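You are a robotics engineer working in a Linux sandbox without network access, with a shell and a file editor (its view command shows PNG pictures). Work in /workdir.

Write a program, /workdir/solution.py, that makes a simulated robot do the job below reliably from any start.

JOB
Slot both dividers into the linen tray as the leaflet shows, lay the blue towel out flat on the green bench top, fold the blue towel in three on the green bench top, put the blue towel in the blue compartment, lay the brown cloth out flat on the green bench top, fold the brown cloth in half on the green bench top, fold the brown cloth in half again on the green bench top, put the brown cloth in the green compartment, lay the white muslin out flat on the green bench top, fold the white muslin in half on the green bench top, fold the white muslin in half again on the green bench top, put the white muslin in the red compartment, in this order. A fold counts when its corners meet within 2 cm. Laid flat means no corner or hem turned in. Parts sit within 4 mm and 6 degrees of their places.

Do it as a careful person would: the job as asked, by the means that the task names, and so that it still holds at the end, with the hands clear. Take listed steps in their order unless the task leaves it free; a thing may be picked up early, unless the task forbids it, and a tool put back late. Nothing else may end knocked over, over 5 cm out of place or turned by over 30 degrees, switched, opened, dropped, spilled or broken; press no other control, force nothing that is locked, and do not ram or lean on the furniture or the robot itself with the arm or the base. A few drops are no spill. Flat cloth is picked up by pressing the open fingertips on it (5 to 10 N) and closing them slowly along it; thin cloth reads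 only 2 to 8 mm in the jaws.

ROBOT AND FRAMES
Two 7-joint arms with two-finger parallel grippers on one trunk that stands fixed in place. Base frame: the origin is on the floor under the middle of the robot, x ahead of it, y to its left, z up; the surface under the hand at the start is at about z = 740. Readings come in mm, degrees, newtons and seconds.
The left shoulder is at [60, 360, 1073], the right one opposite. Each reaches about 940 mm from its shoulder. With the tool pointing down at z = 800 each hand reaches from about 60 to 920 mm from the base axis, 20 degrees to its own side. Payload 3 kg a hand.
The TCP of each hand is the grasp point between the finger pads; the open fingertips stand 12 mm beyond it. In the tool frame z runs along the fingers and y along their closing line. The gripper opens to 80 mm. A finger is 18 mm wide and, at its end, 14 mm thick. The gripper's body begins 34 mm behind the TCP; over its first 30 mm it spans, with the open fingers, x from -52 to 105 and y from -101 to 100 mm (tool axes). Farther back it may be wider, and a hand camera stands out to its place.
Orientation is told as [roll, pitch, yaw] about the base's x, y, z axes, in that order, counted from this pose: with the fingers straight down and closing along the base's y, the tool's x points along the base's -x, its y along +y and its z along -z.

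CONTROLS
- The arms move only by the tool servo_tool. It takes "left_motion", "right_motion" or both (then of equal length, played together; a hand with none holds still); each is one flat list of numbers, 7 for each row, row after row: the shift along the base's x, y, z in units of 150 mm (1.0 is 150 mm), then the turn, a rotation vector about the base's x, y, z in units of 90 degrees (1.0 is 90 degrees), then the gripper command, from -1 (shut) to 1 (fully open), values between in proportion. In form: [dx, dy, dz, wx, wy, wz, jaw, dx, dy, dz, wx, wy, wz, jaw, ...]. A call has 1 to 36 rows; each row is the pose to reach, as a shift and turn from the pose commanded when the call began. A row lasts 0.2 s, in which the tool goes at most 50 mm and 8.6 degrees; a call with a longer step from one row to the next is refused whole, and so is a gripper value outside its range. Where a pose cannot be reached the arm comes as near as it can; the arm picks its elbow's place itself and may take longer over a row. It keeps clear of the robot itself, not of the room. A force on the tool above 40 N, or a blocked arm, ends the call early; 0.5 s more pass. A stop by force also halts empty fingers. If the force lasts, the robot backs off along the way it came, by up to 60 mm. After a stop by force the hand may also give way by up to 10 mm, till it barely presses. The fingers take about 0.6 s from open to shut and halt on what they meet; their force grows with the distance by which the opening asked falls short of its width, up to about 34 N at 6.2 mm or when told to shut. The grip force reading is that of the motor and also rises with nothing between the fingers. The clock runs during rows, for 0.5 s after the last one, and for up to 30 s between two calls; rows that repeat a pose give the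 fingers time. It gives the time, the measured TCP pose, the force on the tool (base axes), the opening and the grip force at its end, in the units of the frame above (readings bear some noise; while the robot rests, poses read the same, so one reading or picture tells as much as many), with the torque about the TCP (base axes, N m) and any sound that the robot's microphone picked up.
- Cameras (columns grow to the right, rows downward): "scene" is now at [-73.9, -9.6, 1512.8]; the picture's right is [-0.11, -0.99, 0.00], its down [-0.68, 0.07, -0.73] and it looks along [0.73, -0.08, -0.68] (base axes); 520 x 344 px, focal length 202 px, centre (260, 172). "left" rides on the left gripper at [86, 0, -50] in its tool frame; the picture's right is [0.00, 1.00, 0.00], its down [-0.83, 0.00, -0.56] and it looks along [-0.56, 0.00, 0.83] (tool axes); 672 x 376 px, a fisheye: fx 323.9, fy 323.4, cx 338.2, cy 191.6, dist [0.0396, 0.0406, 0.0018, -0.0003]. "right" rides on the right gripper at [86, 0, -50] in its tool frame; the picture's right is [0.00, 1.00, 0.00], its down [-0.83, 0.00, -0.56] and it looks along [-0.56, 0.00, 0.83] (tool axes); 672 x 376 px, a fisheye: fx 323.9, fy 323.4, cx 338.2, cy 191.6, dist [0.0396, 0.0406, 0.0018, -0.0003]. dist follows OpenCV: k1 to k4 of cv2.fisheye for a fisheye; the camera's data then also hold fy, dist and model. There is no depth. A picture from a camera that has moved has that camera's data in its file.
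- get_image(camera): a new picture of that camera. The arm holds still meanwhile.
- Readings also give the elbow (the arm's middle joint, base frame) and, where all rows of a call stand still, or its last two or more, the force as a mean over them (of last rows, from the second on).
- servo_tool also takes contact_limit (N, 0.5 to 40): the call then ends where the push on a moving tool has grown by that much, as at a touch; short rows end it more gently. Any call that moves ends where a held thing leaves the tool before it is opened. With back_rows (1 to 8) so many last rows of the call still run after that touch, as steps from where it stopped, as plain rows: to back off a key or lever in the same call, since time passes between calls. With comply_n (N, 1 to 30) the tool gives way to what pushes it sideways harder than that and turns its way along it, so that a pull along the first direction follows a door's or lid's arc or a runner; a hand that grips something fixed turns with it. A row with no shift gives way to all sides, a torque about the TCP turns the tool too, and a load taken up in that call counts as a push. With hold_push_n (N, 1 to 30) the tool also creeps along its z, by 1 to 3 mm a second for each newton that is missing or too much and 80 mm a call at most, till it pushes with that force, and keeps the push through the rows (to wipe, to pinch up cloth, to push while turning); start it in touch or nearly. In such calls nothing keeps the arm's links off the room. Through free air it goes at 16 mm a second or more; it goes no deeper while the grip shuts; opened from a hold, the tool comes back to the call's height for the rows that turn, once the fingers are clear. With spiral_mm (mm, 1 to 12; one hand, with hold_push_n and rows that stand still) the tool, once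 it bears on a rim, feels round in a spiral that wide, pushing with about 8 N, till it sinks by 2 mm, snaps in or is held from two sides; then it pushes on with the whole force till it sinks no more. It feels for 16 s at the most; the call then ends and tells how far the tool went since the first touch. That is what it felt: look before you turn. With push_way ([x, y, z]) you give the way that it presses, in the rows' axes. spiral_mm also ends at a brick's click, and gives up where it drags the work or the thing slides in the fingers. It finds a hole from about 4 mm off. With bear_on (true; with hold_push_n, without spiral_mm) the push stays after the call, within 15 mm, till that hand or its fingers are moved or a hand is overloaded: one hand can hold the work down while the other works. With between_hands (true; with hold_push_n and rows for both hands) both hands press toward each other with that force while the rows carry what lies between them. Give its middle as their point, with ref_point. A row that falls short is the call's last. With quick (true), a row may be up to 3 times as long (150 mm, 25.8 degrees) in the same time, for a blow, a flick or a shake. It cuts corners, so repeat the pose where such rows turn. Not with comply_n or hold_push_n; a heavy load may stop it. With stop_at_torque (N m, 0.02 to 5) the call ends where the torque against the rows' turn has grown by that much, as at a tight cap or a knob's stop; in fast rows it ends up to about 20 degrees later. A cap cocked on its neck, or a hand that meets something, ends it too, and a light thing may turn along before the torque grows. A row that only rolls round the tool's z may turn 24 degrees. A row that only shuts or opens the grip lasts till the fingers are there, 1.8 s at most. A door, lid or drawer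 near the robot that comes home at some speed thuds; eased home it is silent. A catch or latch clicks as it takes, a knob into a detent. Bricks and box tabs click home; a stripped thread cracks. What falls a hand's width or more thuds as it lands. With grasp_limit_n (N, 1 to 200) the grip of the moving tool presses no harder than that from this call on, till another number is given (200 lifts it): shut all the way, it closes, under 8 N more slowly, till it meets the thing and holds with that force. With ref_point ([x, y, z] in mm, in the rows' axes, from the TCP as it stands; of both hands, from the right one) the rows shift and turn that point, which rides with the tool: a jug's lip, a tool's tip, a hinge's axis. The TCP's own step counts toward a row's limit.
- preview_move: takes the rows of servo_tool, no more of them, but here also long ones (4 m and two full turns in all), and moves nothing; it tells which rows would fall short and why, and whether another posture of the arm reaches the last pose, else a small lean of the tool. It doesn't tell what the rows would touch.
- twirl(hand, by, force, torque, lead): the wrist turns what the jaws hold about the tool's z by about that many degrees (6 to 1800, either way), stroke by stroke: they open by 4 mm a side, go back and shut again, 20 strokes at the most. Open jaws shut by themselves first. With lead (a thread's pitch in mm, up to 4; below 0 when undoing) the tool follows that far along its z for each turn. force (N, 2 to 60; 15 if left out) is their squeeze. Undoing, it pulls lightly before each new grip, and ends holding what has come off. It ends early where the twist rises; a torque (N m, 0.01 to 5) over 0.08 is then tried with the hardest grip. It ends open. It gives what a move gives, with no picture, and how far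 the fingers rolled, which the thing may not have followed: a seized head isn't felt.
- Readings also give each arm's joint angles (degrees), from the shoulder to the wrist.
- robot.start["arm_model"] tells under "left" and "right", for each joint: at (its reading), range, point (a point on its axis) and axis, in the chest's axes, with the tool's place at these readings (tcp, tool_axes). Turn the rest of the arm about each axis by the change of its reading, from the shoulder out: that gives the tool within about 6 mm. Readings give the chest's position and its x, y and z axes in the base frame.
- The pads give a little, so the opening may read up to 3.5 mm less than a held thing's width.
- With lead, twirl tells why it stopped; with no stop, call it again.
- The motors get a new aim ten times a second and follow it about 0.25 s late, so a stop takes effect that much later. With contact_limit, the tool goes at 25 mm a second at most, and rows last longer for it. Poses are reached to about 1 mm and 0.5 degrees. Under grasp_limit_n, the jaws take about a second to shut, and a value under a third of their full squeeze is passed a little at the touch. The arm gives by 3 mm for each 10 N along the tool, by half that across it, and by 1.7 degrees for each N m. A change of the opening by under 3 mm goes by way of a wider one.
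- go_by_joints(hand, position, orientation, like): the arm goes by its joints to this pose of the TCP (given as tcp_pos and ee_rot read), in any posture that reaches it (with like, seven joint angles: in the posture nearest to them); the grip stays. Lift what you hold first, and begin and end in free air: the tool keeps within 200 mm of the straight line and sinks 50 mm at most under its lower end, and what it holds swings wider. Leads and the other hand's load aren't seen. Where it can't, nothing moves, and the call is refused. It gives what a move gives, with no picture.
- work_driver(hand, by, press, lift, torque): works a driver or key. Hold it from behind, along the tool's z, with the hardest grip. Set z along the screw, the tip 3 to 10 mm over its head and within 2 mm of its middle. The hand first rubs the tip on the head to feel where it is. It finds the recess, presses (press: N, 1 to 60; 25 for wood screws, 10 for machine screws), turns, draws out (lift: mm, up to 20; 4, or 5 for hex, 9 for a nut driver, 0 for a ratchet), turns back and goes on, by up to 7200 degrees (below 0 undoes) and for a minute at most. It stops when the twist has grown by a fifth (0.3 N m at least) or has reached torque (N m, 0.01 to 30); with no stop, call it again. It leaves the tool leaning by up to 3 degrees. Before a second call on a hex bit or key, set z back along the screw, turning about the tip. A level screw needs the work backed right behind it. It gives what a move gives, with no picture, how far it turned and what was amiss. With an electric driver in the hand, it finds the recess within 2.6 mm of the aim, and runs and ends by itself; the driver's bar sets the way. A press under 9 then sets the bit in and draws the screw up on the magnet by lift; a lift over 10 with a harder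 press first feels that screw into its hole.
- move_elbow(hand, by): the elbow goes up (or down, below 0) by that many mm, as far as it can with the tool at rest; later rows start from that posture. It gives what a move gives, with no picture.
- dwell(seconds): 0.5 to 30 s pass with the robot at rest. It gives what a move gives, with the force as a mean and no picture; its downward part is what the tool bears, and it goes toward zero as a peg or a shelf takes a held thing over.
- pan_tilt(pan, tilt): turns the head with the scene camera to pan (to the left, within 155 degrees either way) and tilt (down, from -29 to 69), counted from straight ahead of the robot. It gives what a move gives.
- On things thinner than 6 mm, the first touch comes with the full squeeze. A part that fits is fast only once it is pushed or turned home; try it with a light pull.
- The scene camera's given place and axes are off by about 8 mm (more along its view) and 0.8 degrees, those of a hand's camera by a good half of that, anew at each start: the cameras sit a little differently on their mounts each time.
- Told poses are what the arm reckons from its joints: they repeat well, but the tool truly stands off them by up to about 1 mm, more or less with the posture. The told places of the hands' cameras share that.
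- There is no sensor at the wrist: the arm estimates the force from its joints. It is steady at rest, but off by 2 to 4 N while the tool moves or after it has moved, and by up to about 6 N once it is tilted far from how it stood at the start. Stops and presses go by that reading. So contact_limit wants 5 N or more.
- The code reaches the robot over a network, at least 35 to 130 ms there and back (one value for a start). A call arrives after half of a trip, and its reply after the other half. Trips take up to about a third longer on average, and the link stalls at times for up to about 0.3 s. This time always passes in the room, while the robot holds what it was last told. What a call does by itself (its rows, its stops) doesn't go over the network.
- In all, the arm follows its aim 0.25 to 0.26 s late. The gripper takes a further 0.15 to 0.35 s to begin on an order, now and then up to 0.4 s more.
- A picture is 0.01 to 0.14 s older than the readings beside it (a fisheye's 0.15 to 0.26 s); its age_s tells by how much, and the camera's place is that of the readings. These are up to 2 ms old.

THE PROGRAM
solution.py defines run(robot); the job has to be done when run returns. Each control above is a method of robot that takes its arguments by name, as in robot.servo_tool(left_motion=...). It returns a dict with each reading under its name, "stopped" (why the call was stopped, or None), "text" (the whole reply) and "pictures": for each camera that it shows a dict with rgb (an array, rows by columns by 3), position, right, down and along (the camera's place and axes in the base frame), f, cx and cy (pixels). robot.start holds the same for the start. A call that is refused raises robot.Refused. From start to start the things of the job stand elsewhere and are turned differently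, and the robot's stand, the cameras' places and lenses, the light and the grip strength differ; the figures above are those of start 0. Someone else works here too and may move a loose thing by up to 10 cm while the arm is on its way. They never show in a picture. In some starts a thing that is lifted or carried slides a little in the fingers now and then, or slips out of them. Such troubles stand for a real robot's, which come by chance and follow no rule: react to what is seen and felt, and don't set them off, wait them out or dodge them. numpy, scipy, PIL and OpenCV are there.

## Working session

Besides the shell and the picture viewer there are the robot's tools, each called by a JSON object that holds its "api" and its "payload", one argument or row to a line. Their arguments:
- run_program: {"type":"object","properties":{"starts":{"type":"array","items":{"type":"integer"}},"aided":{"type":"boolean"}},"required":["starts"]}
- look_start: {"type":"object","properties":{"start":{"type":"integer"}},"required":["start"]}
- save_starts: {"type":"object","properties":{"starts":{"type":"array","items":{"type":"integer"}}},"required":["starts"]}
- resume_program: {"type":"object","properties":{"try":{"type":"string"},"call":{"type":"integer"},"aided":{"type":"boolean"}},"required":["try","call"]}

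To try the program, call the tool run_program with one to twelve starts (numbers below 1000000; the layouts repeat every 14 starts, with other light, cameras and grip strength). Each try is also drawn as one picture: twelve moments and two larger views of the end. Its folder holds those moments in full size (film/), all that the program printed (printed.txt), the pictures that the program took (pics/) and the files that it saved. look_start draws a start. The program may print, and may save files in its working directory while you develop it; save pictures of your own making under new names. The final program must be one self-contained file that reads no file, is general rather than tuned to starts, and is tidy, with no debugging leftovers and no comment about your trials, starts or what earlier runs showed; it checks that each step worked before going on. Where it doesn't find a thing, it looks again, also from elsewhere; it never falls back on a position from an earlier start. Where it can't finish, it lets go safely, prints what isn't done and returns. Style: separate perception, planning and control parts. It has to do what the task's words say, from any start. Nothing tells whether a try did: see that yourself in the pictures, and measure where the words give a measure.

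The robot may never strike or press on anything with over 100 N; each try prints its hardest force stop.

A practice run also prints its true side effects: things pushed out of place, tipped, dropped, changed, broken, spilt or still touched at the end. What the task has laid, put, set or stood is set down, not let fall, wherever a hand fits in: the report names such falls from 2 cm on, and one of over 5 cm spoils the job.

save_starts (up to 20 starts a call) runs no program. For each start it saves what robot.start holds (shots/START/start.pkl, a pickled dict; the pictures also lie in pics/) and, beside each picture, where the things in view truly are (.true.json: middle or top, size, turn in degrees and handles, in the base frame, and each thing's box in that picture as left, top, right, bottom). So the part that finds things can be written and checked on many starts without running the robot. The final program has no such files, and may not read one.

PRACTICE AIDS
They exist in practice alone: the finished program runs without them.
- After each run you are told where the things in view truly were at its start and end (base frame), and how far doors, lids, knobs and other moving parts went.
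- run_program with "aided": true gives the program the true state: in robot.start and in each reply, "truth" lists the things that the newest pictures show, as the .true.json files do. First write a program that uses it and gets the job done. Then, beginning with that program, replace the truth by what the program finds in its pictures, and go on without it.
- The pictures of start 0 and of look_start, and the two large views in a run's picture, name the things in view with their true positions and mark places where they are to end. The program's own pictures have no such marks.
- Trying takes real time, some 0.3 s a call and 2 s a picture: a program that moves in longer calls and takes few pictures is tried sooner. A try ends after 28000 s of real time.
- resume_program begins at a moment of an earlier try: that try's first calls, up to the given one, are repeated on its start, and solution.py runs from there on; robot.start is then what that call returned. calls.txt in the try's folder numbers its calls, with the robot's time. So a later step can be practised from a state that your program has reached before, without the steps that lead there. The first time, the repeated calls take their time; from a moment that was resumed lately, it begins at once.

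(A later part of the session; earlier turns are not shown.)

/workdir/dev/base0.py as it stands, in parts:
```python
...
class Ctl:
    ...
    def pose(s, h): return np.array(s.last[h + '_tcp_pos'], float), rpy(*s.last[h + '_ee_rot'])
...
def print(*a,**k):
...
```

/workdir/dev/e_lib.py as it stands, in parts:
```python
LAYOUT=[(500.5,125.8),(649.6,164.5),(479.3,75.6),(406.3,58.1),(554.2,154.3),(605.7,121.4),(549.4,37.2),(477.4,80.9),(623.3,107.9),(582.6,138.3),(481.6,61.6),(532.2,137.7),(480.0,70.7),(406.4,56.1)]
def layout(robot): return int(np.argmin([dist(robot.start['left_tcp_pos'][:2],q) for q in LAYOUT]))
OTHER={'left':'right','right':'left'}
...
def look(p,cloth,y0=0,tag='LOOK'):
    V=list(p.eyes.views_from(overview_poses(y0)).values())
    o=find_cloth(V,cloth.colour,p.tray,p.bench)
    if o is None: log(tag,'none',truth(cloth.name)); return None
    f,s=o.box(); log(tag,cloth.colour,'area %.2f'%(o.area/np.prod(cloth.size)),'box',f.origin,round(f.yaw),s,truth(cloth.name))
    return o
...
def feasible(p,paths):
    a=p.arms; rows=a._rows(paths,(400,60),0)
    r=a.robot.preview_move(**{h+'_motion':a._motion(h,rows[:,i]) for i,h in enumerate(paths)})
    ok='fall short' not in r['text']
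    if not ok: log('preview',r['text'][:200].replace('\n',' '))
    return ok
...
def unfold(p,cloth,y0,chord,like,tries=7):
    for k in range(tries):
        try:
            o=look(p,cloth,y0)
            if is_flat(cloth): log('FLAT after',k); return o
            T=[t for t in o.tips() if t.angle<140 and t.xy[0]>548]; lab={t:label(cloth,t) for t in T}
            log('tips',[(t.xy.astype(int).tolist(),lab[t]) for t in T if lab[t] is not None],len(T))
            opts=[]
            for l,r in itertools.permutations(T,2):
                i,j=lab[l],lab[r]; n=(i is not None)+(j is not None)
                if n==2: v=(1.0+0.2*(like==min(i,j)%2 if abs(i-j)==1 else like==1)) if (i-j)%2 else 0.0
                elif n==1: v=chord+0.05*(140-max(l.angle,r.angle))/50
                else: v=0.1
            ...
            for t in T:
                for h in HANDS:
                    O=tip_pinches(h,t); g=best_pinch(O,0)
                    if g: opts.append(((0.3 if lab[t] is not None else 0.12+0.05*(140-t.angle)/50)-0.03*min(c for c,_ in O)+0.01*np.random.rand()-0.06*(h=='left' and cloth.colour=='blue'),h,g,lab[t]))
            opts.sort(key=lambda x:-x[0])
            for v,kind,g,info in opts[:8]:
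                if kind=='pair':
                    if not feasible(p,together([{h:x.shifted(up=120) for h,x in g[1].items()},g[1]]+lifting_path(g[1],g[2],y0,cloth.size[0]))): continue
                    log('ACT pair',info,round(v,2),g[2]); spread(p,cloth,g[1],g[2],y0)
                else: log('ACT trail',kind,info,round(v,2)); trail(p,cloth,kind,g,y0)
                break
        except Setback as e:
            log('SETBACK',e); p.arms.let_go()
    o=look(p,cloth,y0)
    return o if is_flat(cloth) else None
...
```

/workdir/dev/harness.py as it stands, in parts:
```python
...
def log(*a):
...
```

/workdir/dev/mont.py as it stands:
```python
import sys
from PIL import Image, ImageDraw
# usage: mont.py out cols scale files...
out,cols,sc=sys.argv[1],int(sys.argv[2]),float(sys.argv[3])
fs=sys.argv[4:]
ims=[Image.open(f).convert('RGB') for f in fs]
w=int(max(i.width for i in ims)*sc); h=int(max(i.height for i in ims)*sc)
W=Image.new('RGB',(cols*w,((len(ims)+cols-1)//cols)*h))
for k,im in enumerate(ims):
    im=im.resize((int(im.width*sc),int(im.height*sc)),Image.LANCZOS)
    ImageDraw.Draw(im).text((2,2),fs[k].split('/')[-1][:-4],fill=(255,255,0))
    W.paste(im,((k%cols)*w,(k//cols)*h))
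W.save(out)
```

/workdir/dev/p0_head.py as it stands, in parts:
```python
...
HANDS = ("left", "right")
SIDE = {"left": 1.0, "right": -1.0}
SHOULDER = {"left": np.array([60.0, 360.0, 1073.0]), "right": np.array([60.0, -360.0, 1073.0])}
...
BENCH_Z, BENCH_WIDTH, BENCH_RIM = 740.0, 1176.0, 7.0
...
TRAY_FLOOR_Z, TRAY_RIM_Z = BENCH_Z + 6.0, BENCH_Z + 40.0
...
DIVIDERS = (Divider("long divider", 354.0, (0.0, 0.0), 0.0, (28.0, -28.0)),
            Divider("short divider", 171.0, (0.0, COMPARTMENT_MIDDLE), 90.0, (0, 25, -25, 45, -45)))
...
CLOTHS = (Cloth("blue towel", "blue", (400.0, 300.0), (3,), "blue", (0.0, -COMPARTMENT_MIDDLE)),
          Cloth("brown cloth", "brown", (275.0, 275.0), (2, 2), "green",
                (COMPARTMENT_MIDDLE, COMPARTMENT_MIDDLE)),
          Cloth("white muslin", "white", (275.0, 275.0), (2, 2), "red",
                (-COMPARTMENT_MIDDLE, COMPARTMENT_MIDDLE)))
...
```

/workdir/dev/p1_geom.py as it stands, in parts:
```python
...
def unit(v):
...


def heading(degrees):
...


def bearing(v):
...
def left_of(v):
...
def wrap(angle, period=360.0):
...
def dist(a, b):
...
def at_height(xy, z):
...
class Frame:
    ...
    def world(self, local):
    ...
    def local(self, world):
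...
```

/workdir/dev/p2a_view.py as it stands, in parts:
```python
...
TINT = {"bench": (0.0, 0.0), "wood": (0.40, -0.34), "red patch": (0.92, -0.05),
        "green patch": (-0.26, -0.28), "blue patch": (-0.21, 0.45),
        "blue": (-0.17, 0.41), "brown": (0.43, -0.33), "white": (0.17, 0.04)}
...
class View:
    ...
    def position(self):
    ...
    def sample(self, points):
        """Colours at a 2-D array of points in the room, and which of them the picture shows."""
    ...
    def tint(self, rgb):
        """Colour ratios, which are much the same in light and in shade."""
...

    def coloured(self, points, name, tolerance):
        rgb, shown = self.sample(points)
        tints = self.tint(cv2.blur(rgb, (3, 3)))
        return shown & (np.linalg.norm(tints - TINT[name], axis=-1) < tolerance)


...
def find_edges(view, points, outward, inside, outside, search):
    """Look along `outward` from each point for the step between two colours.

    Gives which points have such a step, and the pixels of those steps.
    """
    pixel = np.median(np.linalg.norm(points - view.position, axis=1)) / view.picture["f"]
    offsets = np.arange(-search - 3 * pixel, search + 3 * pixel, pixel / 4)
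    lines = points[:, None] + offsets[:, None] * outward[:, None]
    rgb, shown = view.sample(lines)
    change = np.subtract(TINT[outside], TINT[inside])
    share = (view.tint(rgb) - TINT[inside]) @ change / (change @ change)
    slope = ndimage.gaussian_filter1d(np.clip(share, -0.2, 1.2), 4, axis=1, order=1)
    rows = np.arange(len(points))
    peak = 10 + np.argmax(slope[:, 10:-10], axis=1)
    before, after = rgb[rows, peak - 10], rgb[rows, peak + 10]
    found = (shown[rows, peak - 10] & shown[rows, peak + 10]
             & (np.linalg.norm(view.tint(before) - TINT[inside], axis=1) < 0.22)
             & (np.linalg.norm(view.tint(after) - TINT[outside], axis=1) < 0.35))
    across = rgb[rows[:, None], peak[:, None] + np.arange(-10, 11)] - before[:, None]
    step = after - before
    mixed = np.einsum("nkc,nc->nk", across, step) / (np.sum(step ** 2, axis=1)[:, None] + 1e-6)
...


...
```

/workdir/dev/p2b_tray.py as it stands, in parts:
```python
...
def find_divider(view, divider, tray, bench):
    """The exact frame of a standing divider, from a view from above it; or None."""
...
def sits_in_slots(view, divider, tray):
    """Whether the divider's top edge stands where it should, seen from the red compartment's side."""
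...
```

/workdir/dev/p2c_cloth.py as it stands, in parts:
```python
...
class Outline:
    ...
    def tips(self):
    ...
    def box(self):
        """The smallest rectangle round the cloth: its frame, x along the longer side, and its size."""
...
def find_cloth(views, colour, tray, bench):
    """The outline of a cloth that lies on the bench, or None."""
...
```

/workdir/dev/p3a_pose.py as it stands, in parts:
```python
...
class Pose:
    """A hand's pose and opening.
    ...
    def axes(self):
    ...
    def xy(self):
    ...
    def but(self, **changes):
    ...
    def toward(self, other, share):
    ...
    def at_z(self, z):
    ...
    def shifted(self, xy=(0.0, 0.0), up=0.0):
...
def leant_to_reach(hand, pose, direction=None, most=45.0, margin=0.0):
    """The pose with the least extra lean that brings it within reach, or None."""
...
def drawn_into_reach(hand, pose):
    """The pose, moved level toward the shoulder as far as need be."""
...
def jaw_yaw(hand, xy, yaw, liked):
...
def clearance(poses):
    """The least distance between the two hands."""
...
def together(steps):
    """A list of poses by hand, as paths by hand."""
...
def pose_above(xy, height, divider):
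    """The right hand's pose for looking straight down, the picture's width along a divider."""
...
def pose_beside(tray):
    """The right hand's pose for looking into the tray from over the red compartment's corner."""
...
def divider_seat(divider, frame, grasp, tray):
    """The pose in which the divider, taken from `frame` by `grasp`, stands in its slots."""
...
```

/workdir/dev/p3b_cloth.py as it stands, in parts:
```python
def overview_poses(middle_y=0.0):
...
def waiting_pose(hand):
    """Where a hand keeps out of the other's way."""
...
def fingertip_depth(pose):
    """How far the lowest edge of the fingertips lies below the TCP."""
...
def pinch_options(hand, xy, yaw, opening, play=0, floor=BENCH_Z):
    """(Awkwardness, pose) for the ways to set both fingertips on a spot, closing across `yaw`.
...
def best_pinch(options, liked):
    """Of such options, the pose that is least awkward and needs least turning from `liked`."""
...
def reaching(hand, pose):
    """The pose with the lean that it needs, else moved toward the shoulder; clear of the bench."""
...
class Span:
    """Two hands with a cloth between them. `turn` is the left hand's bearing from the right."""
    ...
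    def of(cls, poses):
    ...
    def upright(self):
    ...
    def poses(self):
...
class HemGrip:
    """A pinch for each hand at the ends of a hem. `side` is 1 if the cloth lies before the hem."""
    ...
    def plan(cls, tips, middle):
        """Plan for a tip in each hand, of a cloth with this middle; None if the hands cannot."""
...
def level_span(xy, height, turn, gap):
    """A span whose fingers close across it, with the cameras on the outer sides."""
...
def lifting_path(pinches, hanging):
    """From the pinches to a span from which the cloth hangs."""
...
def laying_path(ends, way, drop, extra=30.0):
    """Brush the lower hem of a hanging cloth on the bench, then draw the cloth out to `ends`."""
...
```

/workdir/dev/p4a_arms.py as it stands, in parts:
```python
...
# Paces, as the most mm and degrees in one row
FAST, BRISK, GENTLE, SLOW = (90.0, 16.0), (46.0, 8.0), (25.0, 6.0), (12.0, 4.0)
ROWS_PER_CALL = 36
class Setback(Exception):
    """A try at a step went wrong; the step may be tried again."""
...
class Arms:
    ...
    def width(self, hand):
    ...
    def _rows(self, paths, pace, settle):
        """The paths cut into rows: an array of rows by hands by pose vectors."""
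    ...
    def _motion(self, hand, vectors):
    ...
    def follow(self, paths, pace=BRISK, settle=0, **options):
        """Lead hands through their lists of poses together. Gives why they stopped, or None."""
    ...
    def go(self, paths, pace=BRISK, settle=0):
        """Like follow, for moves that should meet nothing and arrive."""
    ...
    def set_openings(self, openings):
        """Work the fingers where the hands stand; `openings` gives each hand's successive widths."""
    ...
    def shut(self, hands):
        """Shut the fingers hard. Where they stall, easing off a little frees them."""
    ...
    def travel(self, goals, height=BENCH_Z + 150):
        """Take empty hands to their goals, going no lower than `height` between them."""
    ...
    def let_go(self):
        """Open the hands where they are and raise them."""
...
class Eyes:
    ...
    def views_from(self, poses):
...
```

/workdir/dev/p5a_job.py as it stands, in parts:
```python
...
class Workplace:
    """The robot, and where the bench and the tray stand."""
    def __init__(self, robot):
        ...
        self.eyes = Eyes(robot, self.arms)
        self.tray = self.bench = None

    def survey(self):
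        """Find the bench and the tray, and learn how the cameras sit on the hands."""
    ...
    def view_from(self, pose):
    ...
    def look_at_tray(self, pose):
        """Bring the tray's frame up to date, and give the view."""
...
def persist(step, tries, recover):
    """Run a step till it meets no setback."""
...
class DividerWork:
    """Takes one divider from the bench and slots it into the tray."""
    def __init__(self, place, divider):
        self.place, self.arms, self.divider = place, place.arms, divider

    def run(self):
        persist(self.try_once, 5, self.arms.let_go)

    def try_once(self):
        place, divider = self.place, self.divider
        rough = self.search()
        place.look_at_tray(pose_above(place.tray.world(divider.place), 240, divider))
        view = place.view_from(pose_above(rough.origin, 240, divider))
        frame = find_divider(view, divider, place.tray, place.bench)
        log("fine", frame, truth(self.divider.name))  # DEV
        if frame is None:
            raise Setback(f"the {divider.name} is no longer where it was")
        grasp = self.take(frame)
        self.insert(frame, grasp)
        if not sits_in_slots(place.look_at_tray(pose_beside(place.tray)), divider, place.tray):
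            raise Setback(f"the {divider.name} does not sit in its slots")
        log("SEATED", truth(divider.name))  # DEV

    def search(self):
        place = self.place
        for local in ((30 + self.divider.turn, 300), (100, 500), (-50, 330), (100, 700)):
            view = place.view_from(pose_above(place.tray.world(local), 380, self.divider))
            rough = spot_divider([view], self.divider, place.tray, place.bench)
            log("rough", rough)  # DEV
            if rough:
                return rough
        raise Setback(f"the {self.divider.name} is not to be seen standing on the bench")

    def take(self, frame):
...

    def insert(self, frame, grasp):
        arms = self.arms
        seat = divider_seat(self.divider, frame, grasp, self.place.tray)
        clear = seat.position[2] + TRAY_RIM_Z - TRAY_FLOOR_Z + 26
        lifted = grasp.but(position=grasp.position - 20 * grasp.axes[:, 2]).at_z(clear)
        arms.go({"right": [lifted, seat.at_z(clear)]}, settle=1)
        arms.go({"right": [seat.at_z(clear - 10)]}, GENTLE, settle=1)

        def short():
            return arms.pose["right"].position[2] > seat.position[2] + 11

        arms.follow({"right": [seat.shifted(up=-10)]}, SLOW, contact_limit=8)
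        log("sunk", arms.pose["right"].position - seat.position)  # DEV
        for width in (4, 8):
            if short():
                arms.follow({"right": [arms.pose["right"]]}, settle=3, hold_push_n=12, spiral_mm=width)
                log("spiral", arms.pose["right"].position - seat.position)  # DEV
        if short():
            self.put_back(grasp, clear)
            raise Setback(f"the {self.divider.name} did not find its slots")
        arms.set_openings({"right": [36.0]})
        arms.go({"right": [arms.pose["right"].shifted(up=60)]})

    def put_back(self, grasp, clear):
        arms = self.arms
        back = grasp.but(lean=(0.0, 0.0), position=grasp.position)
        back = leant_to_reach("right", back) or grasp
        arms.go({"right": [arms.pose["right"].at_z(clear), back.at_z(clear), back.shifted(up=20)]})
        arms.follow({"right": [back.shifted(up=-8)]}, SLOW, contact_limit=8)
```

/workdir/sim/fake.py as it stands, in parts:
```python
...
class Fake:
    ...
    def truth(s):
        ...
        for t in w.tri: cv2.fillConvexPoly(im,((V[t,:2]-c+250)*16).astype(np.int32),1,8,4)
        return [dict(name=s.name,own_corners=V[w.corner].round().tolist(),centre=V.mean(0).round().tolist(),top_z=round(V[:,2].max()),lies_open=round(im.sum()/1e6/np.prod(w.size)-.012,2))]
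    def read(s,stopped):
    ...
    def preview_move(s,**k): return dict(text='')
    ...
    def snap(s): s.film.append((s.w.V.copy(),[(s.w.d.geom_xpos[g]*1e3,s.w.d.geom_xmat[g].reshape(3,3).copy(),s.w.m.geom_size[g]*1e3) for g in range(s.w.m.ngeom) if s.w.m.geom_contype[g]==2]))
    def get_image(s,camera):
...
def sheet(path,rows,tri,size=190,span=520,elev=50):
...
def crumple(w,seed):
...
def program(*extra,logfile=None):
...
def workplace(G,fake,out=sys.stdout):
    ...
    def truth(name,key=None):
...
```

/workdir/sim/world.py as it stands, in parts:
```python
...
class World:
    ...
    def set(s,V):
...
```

```bash
cd /workdir/dev; python3 - <<'E'
s=open('p2a_view.py').read()
s=s.replace('''    def coloured(self, points, name, tolerance):
        rgb, shown = self.sample(points)
        tints = self.tint(cv2.blur(rgb, (3, 3)))
        return shown & (np.linalg.norm(tints - TINT[name], axis=-1) < tolerance)
''','''    def mismatch(self, rgb, name):
        """How far colours are from a named one. Overexposure makes it paler."""
        fullness = np.where(rgb.max(axis=-1, keepdims=True) > 248, 0.7, 1.0)
        return np.linalg.norm(self.tint(rgb) - fullness * TINT[name], axis=-1)

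    def coloured(self, points, name, tolerance):
        rgb, shown = self.sample(points)
        return shown & (self.mismatch(cv2.blur(rgb, (3, 3)), name) < tolerance)
''').replace('''             & (np.linalg.norm(view.tint(before) - TINT[inside], axis=1) < 0.22)
             & (np.linalg.norm(view.tint(after) - TINT[outside], axis=1) < 0.35))''','''             & (view.mismatch(before, inside) < 0.22) & (view.mismatch(after, outside) < 0.35))''')
open('p2a_view.py','w').write(s)
s=open('p3a_pose.py').read()
s+='''

def insertion_path(divider, seat, tray):
    """From over the slots to where both ends of the divider are level between the walls.

    The divider is hardly shorter than the gap. So one end is dipped in first and slid along
    till it nudges its wall: the long divider's heavier end, the short one's at the long divider.
    """
    first = unit(tray.origin - seat.xy) @ heading(seat.yaw) > 0
    ahead = heading(seat.yaw) * (1.0 if first else -1.0)
    rim = TRAY_RIM_Z - TRAY_FLOOR_Z + (4.0 if divider.turn else 1.0)
    marks = ((-3.0, rim + 22, 3.2), (-3.0, rim, 3.2), (5.3, rim, 3.2), (2.4, rim, 0.0))
    return [seat.shifted(along * ahead, up).but(lean=-tilt * ahead) for along, up, tilt in marks]
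'''
open('p3a_pose.py','w').write(s)
s=open('p5a_job.py').read()
s=s.replace("        self.tray = self.bench = None\n","        self.tray = self.bench = self.clear_spot = None\n")
a=s.index('    def run(self):\n        persist(self.try_once'); b=s.index('    def search(self)')
s=s[:a]+'''    def run(self):
        persist(self.try_once, 6, self.arms.let_go)

    def is_seated(self):
        place = self.place
        return sits_in_slots(place.look_at_tray(pose_beside(place.tray)), self.divider, place.tray)

    def try_once(self):
        place, divider = self.place, self.divider
        if self.handled and self.is_seated():
            return
        rough = self.search()
        place.look_at_tray(pose_above(place.tray.world(divider.place), 240, divider))
        view = place.view_from(pose_above(rough.origin, next(self.heights), divider))
        frame = find_divider(view, divider, place.tray, place.bench)
        log("fine", frame, truth(self.divider.name))  # DEV
        if frame is None:
            raise Setback(f"the {divider.name} is no longer where it was")
        place.clear_spot = place.clear_spot or frame
        self.handled = True
        self.insert(frame, self.take(frame))
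        if not self.is_seated():
            raise Setback(f"the {divider.name} does not sit in its slots")
        log("SEATED", truth(divider.name))  # DEV

'''+s[b:]
s=s.replace("        self.place, self.arms, self.divider = place, place.arms, divider\n","        self.place, self.arms, self.divider = place, place.arms, divider\n        self.handled, self.heights = False, itertools.cycle((240, 275))\n")
a=s.index('    def insert(self')
s=s[:a]+'''    def insert(self, frame, grasp):
        arms, tray = self.arms, self.place.tray
        seat = divider_seat(self.divider, frame, grasp, tray)
        over, *entering = insertion_path(self.divider, seat, tray)
        lifted = grasp.but(position=grasp.position - 20 * grasp.axes[:, 2]).at_z(over.position[2])
        arms.go({"right": [lifted, over]}, settle=1)
        arms.follow({"right": entering}, CREEP, settle=1, contact_limit=14)
        log("entered", arms.pose["right"].position - entering[-1].position)  # DEV

        def short():
            return arms.pose["right"].position[2] > seat.position[2] + 4

        arms.follow({"right": [entering[-1].at_z(seat.position[2] - 8)]}, SLOW, contact_limit=8)
        log("sunk", arms.pose["right"].position - seat.position)  # DEV
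        if short():
            arms.follow({"right": [arms.pose["right"]]}, settle=3, hold_push_n=12, spiral_mm=4)
            log("spiral", arms.pose["right"].position - seat.position)  # DEV
        if short():
            self.put_back(over.position[2] + 10, grasp.position[2])
            raise Setback(f"the {self.divider.name} did not find its slots")
        arms.set_openings({"right": [36.0]})
        arms.go({"right": [arms.pose["right"].shifted(up=60)]})

    def put_back(self, clear, standing):
        """Stand the divider where the long one stood; pressing it down also levels it."""
        arms, spot = self.arms, self.place.clear_spot
        yaw = jaw_yaw("right", spot.origin, spot.yaw, arms.pose["right"].yaw)
        back = drawn_into_reach("right", Pose(at_height(spot.origin, standing), yaw, opening=0.0))
        arms.go({"right": [arms.pose["right"].at_z(clear), back.at_z(clear), back.shifted(up=28)]})
        arms.follow({"right": [back.shifted(up=-6)]}, SLOW, contact_limit=18)
'''
open('p5a_job.py','w').write(s)
s=open('p4a_arms.py').read()
s=s.replace("FAST, BRISK, GENTLE, SLOW = (90.0, 16.0), (46.0, 8.0), (25.0, 6.0), (12.0, 4.0)","FAST, BRISK, GENTLE, SLOW, CREEP = (90.0, 16.0), (46.0, 8.0), (25.0, 6.0), (12.0, 4.0), (3.0, 1.2)")
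open('p4a_arms.py','w').write(s)
E
cat > e_g.py <<'E'
LAYOUT=[(500.5,125.8),(649.6,164.5),(479.3,75.6),(406.3,58.1),(554.2,154.3),(605.7,121.4),(549.4,37.2),(477.4,80.9),(623.3,107.9),(582.6,138.3),(481.6,61.6),(532.2,137.7),(480.0,70.7),(406.4,56.1)]
def layout(robot): return int(np.argmin([dist(robot.start['left_tcp_pos'][:2],q) for q in LAYOUT]))
X,Y=np.eye(2)
def scene(p,name,tag=''):
    p.eyes.robot.get_image(camera='scene'); log(tag,truth(name))
def middle_y(p): return max(-110.,p.tray.origin[1]+186+270)
def look(p,cloth,tag='LOOK'):
    V=list(p.eyes.views_from(overview_poses(middle_y(p))).values())
    o=find_cloth(V,cloth.colour,p.tray,p.bench)
    if o is None: log(tag,'none',truth(cloth.name)); return None
    f,s=o.box(); log(tag,cloth.colour,'area %.2f'%(o.area/np.prod(cloth.size)),'box',f.origin,round(f.yaw),s,truth(cloth.name))
    return o
def press(p,grips,push=7,above=4):
    a=p.arms; goals={h:waiting_pose(h) for h in HANDS}
    goals.update({h:g.shifted(up=65) for h,g in grips.items()})
    a.travel(goals,BENCH_Z+130)
    st=a.follow({h:[g.shifted(up=above)] for h,g in grips.items()},GENTLE)
    if st: log('descent',st[:80])
    a.follow({h:[a.pose[h]] for h in grips},settle=2,hold_push_n=push,push_way=[0,0,-1])
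def pinch(p,grips,push=7,above=4):
    a=p.arms; press(p,grips,push,above); a.shut(list(grips))
    log('pinch',{h:(a.width(h),a.pose[h].position,round(g.yaw),round(np.linalg.norm(g.lean))) for h,g in grips.items()})
    return all(a.width(h)>0.8 for h in grips)
def release(p,hands,op=40,away=(0,0)):
    a=p.arms
    a.follow({h:[a.pose[h].but(opening=op).at_z(max(a.pose[h].position[2],BENCH_Z+fingertip_depth(a.pose[h])+4))] for h in hands})
    a.go({h:[drawn_into_reach(h,a.pose[h].shifted(away,up=70))] for h in hands})
def feasible(p,paths):
    a=p.arms; rows=a._rows(paths,(400,60),0)
    r=a.robot.preview_move(**{h+'_motion':a._motion(h,rows[:,i]) for i,h in enumerate(paths)})
    ok='fall short' not in r['text']
    if not ok: log('preview',r['text'][:240].replace('\n',' '))
    return ok
def label(cloth,tip):
    K=truth(cloth.name,'own_corners'); d=np.linalg.norm(K[:,:2]-tip.xy,axis=1); i=int(np.argmin(d))
    return i if d[i]<14 and K[i][2]<765 else None
def spread(p,cloth,grip):
    a=p.arms; y0=middle_y(p); L,W=cloth.size
    if not pinch(p,grip.pinches): release(p,HANDS); return None
    s=level_span((640,y0+40),L+25,90.,Span.of(a.pose).gap-12)
    a.go(together(lifting_path(dict(a.pose),s)),settle=1)
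    st=a.follow(together([s.but(gap=np.hypot(L,W)).poses()]),SLOW,contact_limit=6)
    gap=Span.of(a.pose).gap; log('taut',round(s.gap),'->',round(gap),[a.width(h) for h in HANDS],'side',grip.side); gap-=6
    scene(p,cloth.name,'hang')
    short=L>W and abs(gap+36-W)<30; drop=(W if abs(gap+36-L)<30 else L if short else W+20*(L>W))-50
    if short:
        turn=180.; way=Y*grip.side; end=np.array([552+W/2,y0-10+grip.side*(L/2-30)])
        a.go(together([s.but(gap=gap).toward(level_span((end[0],y0),L+25,turn,gap),f).poses() for f in np.linspace(0,1,6)]))
    else:
        turn=90.; way=X*grip.side; end=np.array([min(600+drop+25,890) if grip.side>0 else 580,y0])
    a.go(together(laying_path(level_span(end,30,turn,gap).upright(),way,drop)),(35,8))
    release(p,HANDS,away=way*15); return way
def edge_pinch(h,xy,u,op,liked=0):
    return best_pinch(pinch_options(h,xy,bearing(u),op),liked) or best_pinch(pinch_options(h,xy,bearing(u),op,play=90),liked)
def axes_of(o,toward):
    f,s=o.box(); k=int(np.argmax([heading(f.yaw+90*i)@toward for i in range(4)])); u=heading(f.yaw+90*k)
    return f.origin,u,left_of(u),s[k%2],s[1-k%2]
def slide(p,xy,u,shift,turn=0.,op=76,push=6,hand=None):
    a=p.arms; h=hand or ('left' if xy[1]+shift[1]/2>0 else 'right')
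    far=max((xy,xy+shift),key=lambda q:dist(q,SHOULDER[h][:2]))
    g=edge_pinch(h,far,u,op,-turn/2)
    if g is None: log('slide out of reach'); return
    g=g.shifted(xy-far); press(p,{h:g},push)
    st=a.follow({h:[a.pose[h].shifted(shift).but(yaw=a.pose[h].yaw+turn)]},(10,4),hold_push_n=push,push_way=[0,0,-1])
    if st: log('slide',st[:90])
    a.go({h:[a.pose[h].shifted(up=60)]})
def draw_out(p,o,way,by):
    c,u,v,L,W=axes_of(o,way); slide(p,c+u*(L/2-28),u,u*by)
def turned_in(cloth,o):
    f,s=o.box(); K=truth(cloth.name,'own_corners'); return np.linalg.norm(np.abs(f.local(K))-s/2,axis=1).max()
def is_flat(cloth,o): return truth(cloth.name,'lies_open')>0.9 and turned_in(cloth,o)<20
def unfold(p,cloth,tries=5):
    o=look(p,cloth); missed=[]
    for k in range(tries):
        try:
            T=[t for t in o.tips() if t.angle<140 and t.xy[0]>548]; lab={t:label(cloth,t) for t in T}
            log('tips',[(t.xy.astype(int).tolist(),lab[t]) for t in T if lab[t] is not None],len(T)); opts=[]
            for l,r in itertools.permutations(T,2):
                i,j=lab[l],lab[r]; n=(i is not None)+(j is not None)
                v=(1.0 if (i-j)%2 else 0.3) if n==2 else 0.2*n+0.1*(140-max(l.angle,r.angle))/50+dist(l.xy,r.xy)/3000
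                g=HemGrip.plan({'left':l,'right':r},o.middle)
                if g: opts.append((v-0.05*g.awkwardness-0.3*sum(dist(t.xy,m)<25 for m in missed for t in (l,r)),g,(i,j),(l,r)))
            opts.sort(key=lambda x:-x[0]); way=None
            for v,g,info,tt in opts[:6]:
                if not feasible(p,together([{h:x.shifted(up=120) for h,x in g.pinches.items()},g.pinches])): continue
                log('ACT pair',info,round(v,2)); way=spread(p,cloth,g)
                missed=[] if way is not None else missed+[t.xy for h,t in zip(HANDS,tt)]
                break
            o=look(p,cloth)
            if way is not None and truth(cloth.name,'lies_open')>0.68 and turned_in(cloth,o)<70:
                draw_out(p,o,-way,55); o=look(p,cloth)
                if not is_flat(cloth,o) or truth(cloth.name,'lies_open')<0.95:
                    side=Y*np.sign(middle_y(p)-o.middle[1]) if way[0] else X; draw_out(p,o,side,40); o=look(p,cloth)
            if is_flat(cloth,o): log('FLAT after',k+1); return o
        except Setback as e:
            log('SETBACK',e); p.arms.let_go(); o=look(p,cloth)
    return o if truth(cloth.name,'lies_open')>0.8 else None
def carry_heap(p,cloth,h,xy,height,z):
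    o=look(p,cloth); a=p.arms
    pinch(p,{h:best_pinch(pinch_options(h,o.middle-[15,0],0,60,play=90),0)},above=12); q=a.pose[h].but(opening=0.0)
    f=lambda xy,z: reaching(h,q.but(position=at_height(xy,z),lean=(0,0),yaw=0.0))
    a.go({h:[q.shifted(up=60),f(q.xy,height),f(xy+[-40,0],height),f(xy,z)]}); release(p,[h],60)
def edge_x(p,y): return p.bench.world([-BENCH_RIM,p.bench.local([540,y])[1]])[0]
def to_near_edge(p,cloth,o,inset,tag='LOOK',tol=5,op=76):
    for _ in range(3):
        c,u,v,L,W=axes_of(o,-X); m=c+u*L/2; turn=wrap(p.bench.yaw+180-bearing(u)); goal=np.array([edge_x(p,m[1])+inset,m[1]])
        log('edge',m-goal,round(turn))
        if abs(m[0]-goal[0])<tol and abs(turn)<4+tol/5: break
        k=max(28,14-inset); slide(p,m-u*k,u,goal+k*X-(m-u*k),turn,op); o=look(p,cloth,tag)
    return o
def near_far(c,u,v,L,at,op,ins=18):
    """u points away from the robot; the right hand is the far one"""
    return {'left':edge_pinch('left',c-u*(L/2-ins)+v*at,u,op,0),'right':edge_pinch('right',c+u*(L/2-ins)+v*at,u,op,180)}
def ridge(p,name,G,way,drop,shift,lean=20,z=28,push=7,stretch=0):
    a=p.arms; H=list(G)
    if not pinch(p,G,push=push): log('MISSED')
    out={h:(unit(G[h].xy-np.mean([g.xy for g in G.values()],0))*stretch if len(H)>1 else 0) for h in H}
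    E={h:a.pose[h].shifted(shift+out[h]).at_z(BENCH_Z+z).but(lean=np.array(G[h].lean)-way*lean,opening=0.0) for h in H}
    S=laying_path(E,way,drop); up={h:reaching(h,a.pose[h].shifted(out[h]).at_z(S[0][h].position[2])) for h in H}
    a.go(together([up]),GENTLE); scene(p,name,'up')
    a.go(together(S),GENTLE); scene(p,name,'down'); release(p,H,40,way*20)
def zfold(p,name,G,shift,third,lean,high):
    a=p.arms; pinch(p,G); S=dict(a.pose); way=unit(shift)
    P=[{h:reaching(h,S[h].shifted(shift*f).at_z(BENCH_Z+z).but(lean=np.array(G[h].lean)-way*lean*f)) for h in G} for f,z in ((0,30),(0.12,high*0.7),(0.35,high),(0.6,high),(0.85,high*0.55),(1,30))]
    a.go(together(P[:4]),GENTLE); scene(p,name,'up'); a.go(together(P[4:]),GENTLE); scene(p,name,'down'); release(p,HANDS,40,way*20)
def hem_carry(p,name,G,shift,endlean=20,z=30):
    a=p.arms; pinch(p,G); S=dict(a.pose); L=np.linalg.norm(shift)
    P=[{h:reaching(h,S[h].shifted(shift*(1-np.cos(np.pi*f))/2).at_z(BENCH_Z+12+(z-12)*f+0.36*L*np.sin(np.pi*f)).but(lean=np.array(G[h].lean)-unit(shift)*endlean*f)) for h in G} for f in np.linspace(0,1,11)[1:]]
    a.go(together(P),GENTLE); scene(p,name,'down'); release(p,list(G),40,unit(shift)*25)
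def take_overhang(p,name,ys,z=741.5):
    a=p.arms; u=heading(p.bench.yaw)
    G={h:Pose(np.array([edge_x(p,y)-15.5,y,z]),p.bench.yaw-90*SIDE[h],90*u,60.) for h,y in ys.items()}
    goals={h:waiting_pose(h) for h in HANDS}; goals.update({h:g.shifted(-45*u,up=150).but(lean=70*u) for h,g in G.items()})
    a.travel(goals); P={h:[g.shifted(-45*u,up=20),g.shifted(-40*u),g.shifted(-14*u)] for h,g in G.items()}; feasible(p,P); a.go(P)
    st=a.follow({h:[g] for h,g in G.items()},SLOW,contact_limit=10)
    for h in G: p.eyes.view(h)
    a.shut(list(G)); log('overhang',st and st[:50],{h:(a.width(h),a.pose[h].position-G[h].position) for h in G})
    return {h:g.but(opening=0.0) for h,g in G.items()}
def flip(p,name,G,far_x,endlean=12,z=30,strip=25):
    """far_x: where the hem is to land"""
    a=p.arms; P=[]
    for f in np.linspace(0,1,13)[1:]:
        st={}
        for h,g in G.items():
            D=far_x-16-g.xy[0]; q=g.shifted(X*D*(1-np.cos(np.pi*f))/2).at_z(741.5+(z-1.5)*f+0.42*D*np.sin(np.pi*f)**0.8 if f<1 else 740+z).but(lean=X*np.interp(f,[0,0.1,0.5,1],[90,88,10,-endlean]))
            q=leant_to_reach(h,q,X) or q
            st[h]=q
        P.append(st)
    P[0]={h:G[h].shifted(up=25) for h in G}
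    feasible(p,together(P[::2])); a.go(together(P),(25,8)); scene(p,name,'down')
    a.follow({h:[a.pose[h].but(opening=14.)] for h in G})
    a.follow({h:[reaching(h,a.pose[h].shifted(X*strip,up=6)),reaching(h,a.pose[h].shifted(X*(strip+10),up=60))] for h in G},GENTLE)
def stow_hanging(p,cloth,G,length):
    a=p.arms; g=G['right']; name=cloth.name; t=p.tray.world(cloth.place); u=heading(p.tray.yaw)
    up=[g.shifted(up=25),g.shifted(X*30,up=length*0.6).but(lean=X*50),g.shifted(X*length*0.5).at_z(BENCH_Z+length+90).but(lean=X*15)]
    a.go({'right':up},(25,8)); scene(p,name,'lifted')
    end=Pose(at_height(t-u*(length/2-24),778),90.+p.tray.yaw,u*30,0.); D=length-40
    P=[reaching('right',end.shifted(u*D*f).at_z(z).but(lean=u*l)) for f,z,l in ((1.05,BENCH_Z+length+80,5),(1.05,746+length+2,5),(0.9,746+length-25,10),(0.45,746+length*0.55,20),(0,778,30))]
    feasible(p,{'right':P}); a.go({'right':P},GENTLE); scene(p,name,'in')
    a.follow({'right':[a.pose['right'].but(opening=16.)]}); a.follow({'right':[a.pose['right'].shifted(-u*12,up=25),a.pose['right'].shifted(-u*20,up=90)]},GENTLE)
def stow_pinched(p,cloth,G,c,yaw):
    a=p.arms; name=cloth.name; pinch(p,{'right':G},push=9,above=10); q=a.pose['right']
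    a.go({'right':[reaching('right',q.shifted(up=190))]},GENTLE); scene(p,name,'lifted')
    t=p.tray.world(cloth.place)+q.xy-c; e=(q.xy-c)*1.6
    a.go({'right':[reaching('right',q.but(position=at_height(t-e,940),lean=(0,0))),reaching('right',q.but(position=at_height(t,BENCH_Z+32),lean=(0,0)))]},(30,8)); scene(p,name,'in'); release(p,['right'],50)
def stow(p,cloth,o,kind):
    c,u,v,L,W=axes_of(o,-X)
    if kind=='over':
        o=to_near_edge(p,cloth,o,-26,'FOLD3'); c,u,v,L,W=axes_of(o,-X)
        stow_hanging(p,cloth,take_overhang(p,cloth.name,{'right':(c+u*L/2)[1]},743),(300 if cloth.colour=='blue' else 140))
    elif kind=='centre': stow_pinched(p,cloth,edge_pinch('right',c,v if cloth.colour=='blue' else u,76),c,0)
    else: stow_pinched(p,cloth,edge_pinch('right',c+u*(L/2-24),v,60,90),c,0)
    p.view_from(pose_above(p.tray.world((0,cloth.place[1]*0.6)),300,DIVIDERS[0])); log('STOWED',truth(cloth.name),p.tray.world(cloth.place))
def square_folds(p,cloth,o,f1,f2,st):
    name=cloth.name; y0=middle_y(p)
    if f1=='over':
        o=to_near_edge(p,cloth,o,-26); c,u,v,L,W=axes_of(o,X)
        flip(p,name,take_overhang(p,name,{h:c[1]+SIDE[h]*(W/2-22) for h in HANDS}),c[0]+L/2); o=look(p,cloth,'FOLD1')
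        c,u,v,L,W=axes_of(o,X); slide(p,c,u,np.array([20,0.]),85,hand='right')
    else:
        o=to_near_edge(p,cloth,o,22,tol=15); c,u,v,L,W=axes_of(o,X)
        if f1=='hem': hem_carry(p,name,near_far(c,u,v,L,W/2-20,44),-v*(W-30))
        else: ridge(p,name,near_far(c,u,v,L,0,f1[0]),-v,W/2-f1[0]/2,-v*60,lean=f1[1],stretch=2)
    o=look(p,cloth,'FOLD1'); c,u,v,L,W=axes_of(o,X)
    if f2=='over':
        o=to_near_edge(p,cloth,o,-26,'FOLD1'); c,u,v,L,W=axes_of(o,X); flip(p,name,take_overhang(p,name,{'right':(c-u*L/2)[1]},742.5),c[0]+L/2)
    elif f2=='two':
        G={h:edge_pinch(h,c+SIDE[h]*v*(W/2-16),v,54,-90*SIDE[h]) for h in HANDS}
        G={h:g.but(lean=-SIDE[h]*v*22).shifted(SIDE[h]*v*4,up=2) for h,g in G.items()}; log('clear',clearance(G))
        ridge(p,name,G,-u,L/2-27,-u*70,lean=15,push=9)
    else: ridge(p,name,{'right':edge_pinch('right',c-v*(W/2-f2),v,54,90)},-u,L/2-27,-u*70,push=9)
    o=look(p,cloth,'FOLD2'); stow(p,cloth,o,st)
SQ=[((54,20),'over','over'),((54,20),'over','centre'),((54,20),'two','over'),((44,20),68,'edge'),((70,20),16,'over'),('over','over','over'),('hem','over','edge'),((54,0),'two','centre')]
def blue_folds(p,cloth,o,var):
    c,u,v,L,W=axes_of(o,X)
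    if L>W: log('LONG AXIS ALONG X'); return
    o=to_near_edge(p,cloth,o,18,tol=12); c,u,v,L,W=axes_of(o,X)
    zfold(p,cloth.name,near_far(c,u,v,L,W/6,54),-v*(W*2/3-12),W/3,[15,0][var%2],[100,150][var//2]); o=look(p,cloth,'FOLD2')
    stow(p,cloth,o,'centre' if var==3 else 'over')
def main(robot):
    p=Workplace(robot); n=layout(robot); p.survey(); log('LAYOUT',n); off=p.bench.origin[1]-393
    if n<4:
        p.arms.travel({'left':waiting_pose('left')})
        for d in DIVIDERS:
            try: DividerWork(p,d).run()
            except GiveUp as e: log('GIVEUP',e)
        carry_heap(p,CLOTHS[1],'left',np.array([900,280+off]),1000,790)
        o=unfold(p,CLOTHS[0],4)
        if o: blue_folds(p,CLOTHS[0],o,n)
    else:
        carry_heap(p,CLOTHS[0],'right',p.tray.world((0,-91)),1100,820)
        o=unfold(p,CLOTHS[1],4)
        if o: square_folds(p,CLOTHS[1],o,*SQ[(n-4)%8])
E
cd ../sim; cat > t2.py <<'E'
from fake import *
import traceback
G=program('e_g.py'); blue=sys.argv[1]=='b'; cloth=G['CLOTHS'][0 if blue else 1]; rows=[]
for var in eval(sys.argv[2]):
    w=World(size=(.3,.4) if blue else (.275,.275),young=5e4,solver='CG'); w.set(w.rest+[-10,-100,0]); f=Fake(w,cloth.name,cloth.colour); f.LAYERS=True; p=workplace(G,f); print('=====',var)
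    try:
        if var=='u':
            crumple(w,4); w.set(w.V+[0,-100,0]); G['unfold'](p,cloth,3)
        elif blue: G['blue_folds'](p,cloth,G['look'](p,cloth),var)
        else: G['square_folds'](p,cloth,G['look'](p,cloth),*G['SQ'][var])
    except Exception: print(traceback.format_exc()[-700:])
    f.snap(); rows.append(f.film)
sheet(sys.argv[3],rows,w.tri,size=160,span=460,elev=45)
E
(python3 t2.py s "[0,2,5,6]" /tmp/a.png > /tmp/a.txt 2>&1 &  time python3 t2.py b "['u',0]" /tmp/b.png > /tmp/b.txt 2>&1; wait); grep -vhE ' (up|down|hang|in|lifted) ' /tmp/a.txt /tmp/b.txt | cut -c1-110; python3 ../dev/mont.py ../v/m.png 1 1 /tmp/a.png /tmp/b.png
```

```text
===== 0
[   0] LOOK brown area 1.01 box [721.6 -99. ] 0 [276.6 275.3] ([[583, -237, 741], [858, -237, 741], [857, 38, 
[   0] edge [28.3  0. ] 0
[   4] slide stopped by force
[   5] LOOK brown area 1.02 box [720. -98.] 0 [277.3 277.3] ([[581, -237, 741], [856, -238, 741], [857, 37, 74
[   5] edge [26.3  0. ] 0
[   9] slide stopped by force
[  10] LOOK brown area 1.01 box [721.4 -98. ] -1 [278.5 278.4] ([[580, -234, 741], [855, -239, 741], [860, 36,
[  10] edge [27.1  0. ] 1
[  14] slide stopped by force
e: G['square_folds'](p,cloth,G['look'](p,cloth),*G['SQ'][var])
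          ~~~~~~~~~~~~~~~~~^^^^^^^^^^^^^^^^^^^^^^^^^^^^^^^^^^^^^^^^^^
    o=to_near_edge(p,cloth,o,22,tol=15); c,u,v,L,W=axes_of(o,X)
    k=max(28,14-inset); slide(p,m-u*k,u,goal+k*X-(m-u*k),turn,op); o=look(p,cloth,tag)
                        ~~~~~^^^^^^^^^^^^^^^^^^^^^^^^^^^^^^^^^^^^
    a.go({h:[a.pose[h].shifted(up=60)]})
    ~~~~^^^^^^^^^^^^^^^^^^^^^^^^^^^^^^^^
    raise Setback(stopped)
prog.Setback: stopped by force

===== 2
[   0] LOOK brown area 1.01 box [721.6 -99. ] 0 [276.6 275.3] ([[583, -237, 741], [858, -237, 741], [857, 38, 
[   0] edge [28.3  0. ] 0
[   4] slide stopped by force
[   5] LOOK brown area 1.02 box [720. -98.] 0 [277.3 277.3] ([[581, -237, 741], [856, -238, 741], [857, 37, 74
[   5] edge [26.3  0. ] 0
[   9] slide stopped by force
[  10] LOOK brown area 1.01 box [721.4 -98. ] -1 [278.5 278.4] ([[580, -234, 741], [855, -239, 741], [860, 36,
[  10] edge [27.1  0. ] 1
[  14] slide stopped by force
e: G['square_folds'](p,cloth,G['look'](p,cloth),*G['SQ'][var])
          ~~~~~~~~~~~~~~~~~^^^^^^^^^^^^^^^^^^^^^^^^^^^^^^^^^^^^^^^^^^
    o=to_near_edge(p,cloth,o,22,tol=15); c,u,v,L,W=axes_of(o,X)
    k=max(28,14-inset); slide(p,m-u*k,u,goal+k*X-(m-u*k),turn,op); o=look(p,cloth,tag)
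                        ~~~~~^^^^^^^^^^^^^^^^^^^^^^^^^^^^^^^^^^^^
    a.go({h:[a.pose[h].shifted(up=60)]})
    ~~~~^^^^^^^^^^^^^^^^^^^^^^^^^^^^^^^^
    raise Setback(stopped)
prog.Setback: stopped by force

===== 5
[   0] LOOK brown area 1.01 box [721.6 -99. ] 0 [276.6 275.3] ([[583, -237, 741], [858, -237, 741], [857, 38, 
[   0] edge [76.3  0. ] 0
[   4] slide stopped by force
[   5] LOOK brown area 0.97 box [719.4 -99. ] 0 [278.1 277.3] ([[580, -237, 741], [855, -238, 741], [856, 37, 
[   5] edge [73.3  0. ] 0
[   9] slide stopped by force
[  10] LOOK brown area 0.98 box [ 718. -100.] 0 [277.3 277.3] ([[579, -237, 741], [854, -238, 741], [854, 37, 
[  10] edge [72.3  0. ] 0
[  14] slide stopped by force
[  16] LOOK brown area 0.98 box [ 716. -100.] 0 [277.3 277.3] ([[577, -237, 741], [853, -238, 741], [853, 37, 
^^^^^^^^^^^^^^^^^^^^^^^
                ~~~~~~~~~~~~~^^^^^^^^^^^^^^^^^^^^^^^^^^^^^^^^^^^^^^^^^^^^^^^^^
                                                                                                              
    raise Setback(stopped)
prog.Setback: stopped by force

===== 6
[   0] LOOK brown area 1.01 box [721.6 -99. ] 0 [276.6 275.3] ([[583, -237, 741], [858, -237, 741], [857, 38, 
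[   0] edge [28.3  0. ] 0
[   4] slide stopped by force
[   5] LOOK brown area 1.02 box [720. -98.] 0 [277.3 277.3] ([[581, -237, 741], [856, -238, 741], [857, 37, 74
[   5] edge [26.3  0. ] 0
[   9] slide stopped by force
[  10] LOOK brown area 1.01 box [721.4 -98. ] -1 [278.5 278.4] ([[580, -234, 741], [855, -239, 741], [860, 36,
[  10] edge [27.1  0. ] 1
[  14] slide stopped by force
e: G['square_folds'](p,cloth,G['look'](p,cloth),*G['SQ'][var])
          ~~~~~~~~~~~~~~~~~^^^^^^^^^^^^^^^^^^^^^^^^^^^^^^^^^^^^^^^^^^
    o=to_near_edge(p,cloth,o,22,tol=15); c,u,v,L,W=axes_of(o,X)
    k=max(28,14-inset); slide(p,m-u*k,u,goal+k*X-(m-u*k),turn,op); o=look(p,cloth,tag)
                        ~~~~~^^^^^^^^^^^^^^^^^^^^^^^^^^^^^^^^^^^^
    a.go({h:[a.pose[h].shifted(up=60)]})
    ~~~~^^^^^^^^^^^^^^^^^^^^^^^^^^^^^^^^
    raise Setback(stopped)
prog.Setback: stopped by force

===== u
[   3] LOOK blue area 0.19 box [668.6  -5.3] -1 [252.  128.1] ([[574, -65, 748], [618, -76, 777], [643, -83, 7
[   3] tips [([572, -59], 0), ([717, -70], 3)] 6
[   3] ACT pair (3, 0) 0.97
[  11] pinch {'left': (2.8, array([725.6, -47.6, 753.8]), -213, 0), 'right': (2.8, array([556.2, -45.1, 753.8]
[  24] taut 157 -> 500 [2.8, 2.8] side 1.0
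[  33] LOOK none ([[-51, -834, 778], [-82, -777, 752], [-160, -556, 744], [-204, -734, 758]], 0.29, 847)
Traceback (most recent call last):
AttributeError: 'NoneType' object has no attribute 'tips'

===== 0
[   0] LOOK blue area 1.02 box [721. -99.] -90 [403.3 303.3] ([[570, -300, 741], [870, -300, 741], [870, 100, 
[   0] edge [18.3  0. ] 0
<module>
    elif blue: G['blue_folds'](p,cloth,G['look'](p,cloth),var)
               ~~~~~~~~~~~~~~~^^^^^^^^^^^^^^^^^^^^^^^^^^^^^^^^
    o=to_near_edge(p,cloth,o,18,tol=12); c,u,v,L,W=axes_of(o,X)
    k=max(28,14-inset); slide(p,m-u*k,u,goal+k*X-(m-u*k),turn,op); o=look(p,cloth,tag)
                        ~~~~~^^^^^^^^^^^^^^^^^^^^^^^^^^^^^^^^^^^^
    a.go({h:[a.pose[h].shifted(up=60)]})
    ~~~~^^^^^^^^^^^^^^^^^^^^^^^^^^^^^^^^
    raise Setback(stopped)
prog.Setback: stopped by force

real	0m29.936s
user	0m48.643s
sys	0m0.415s
```

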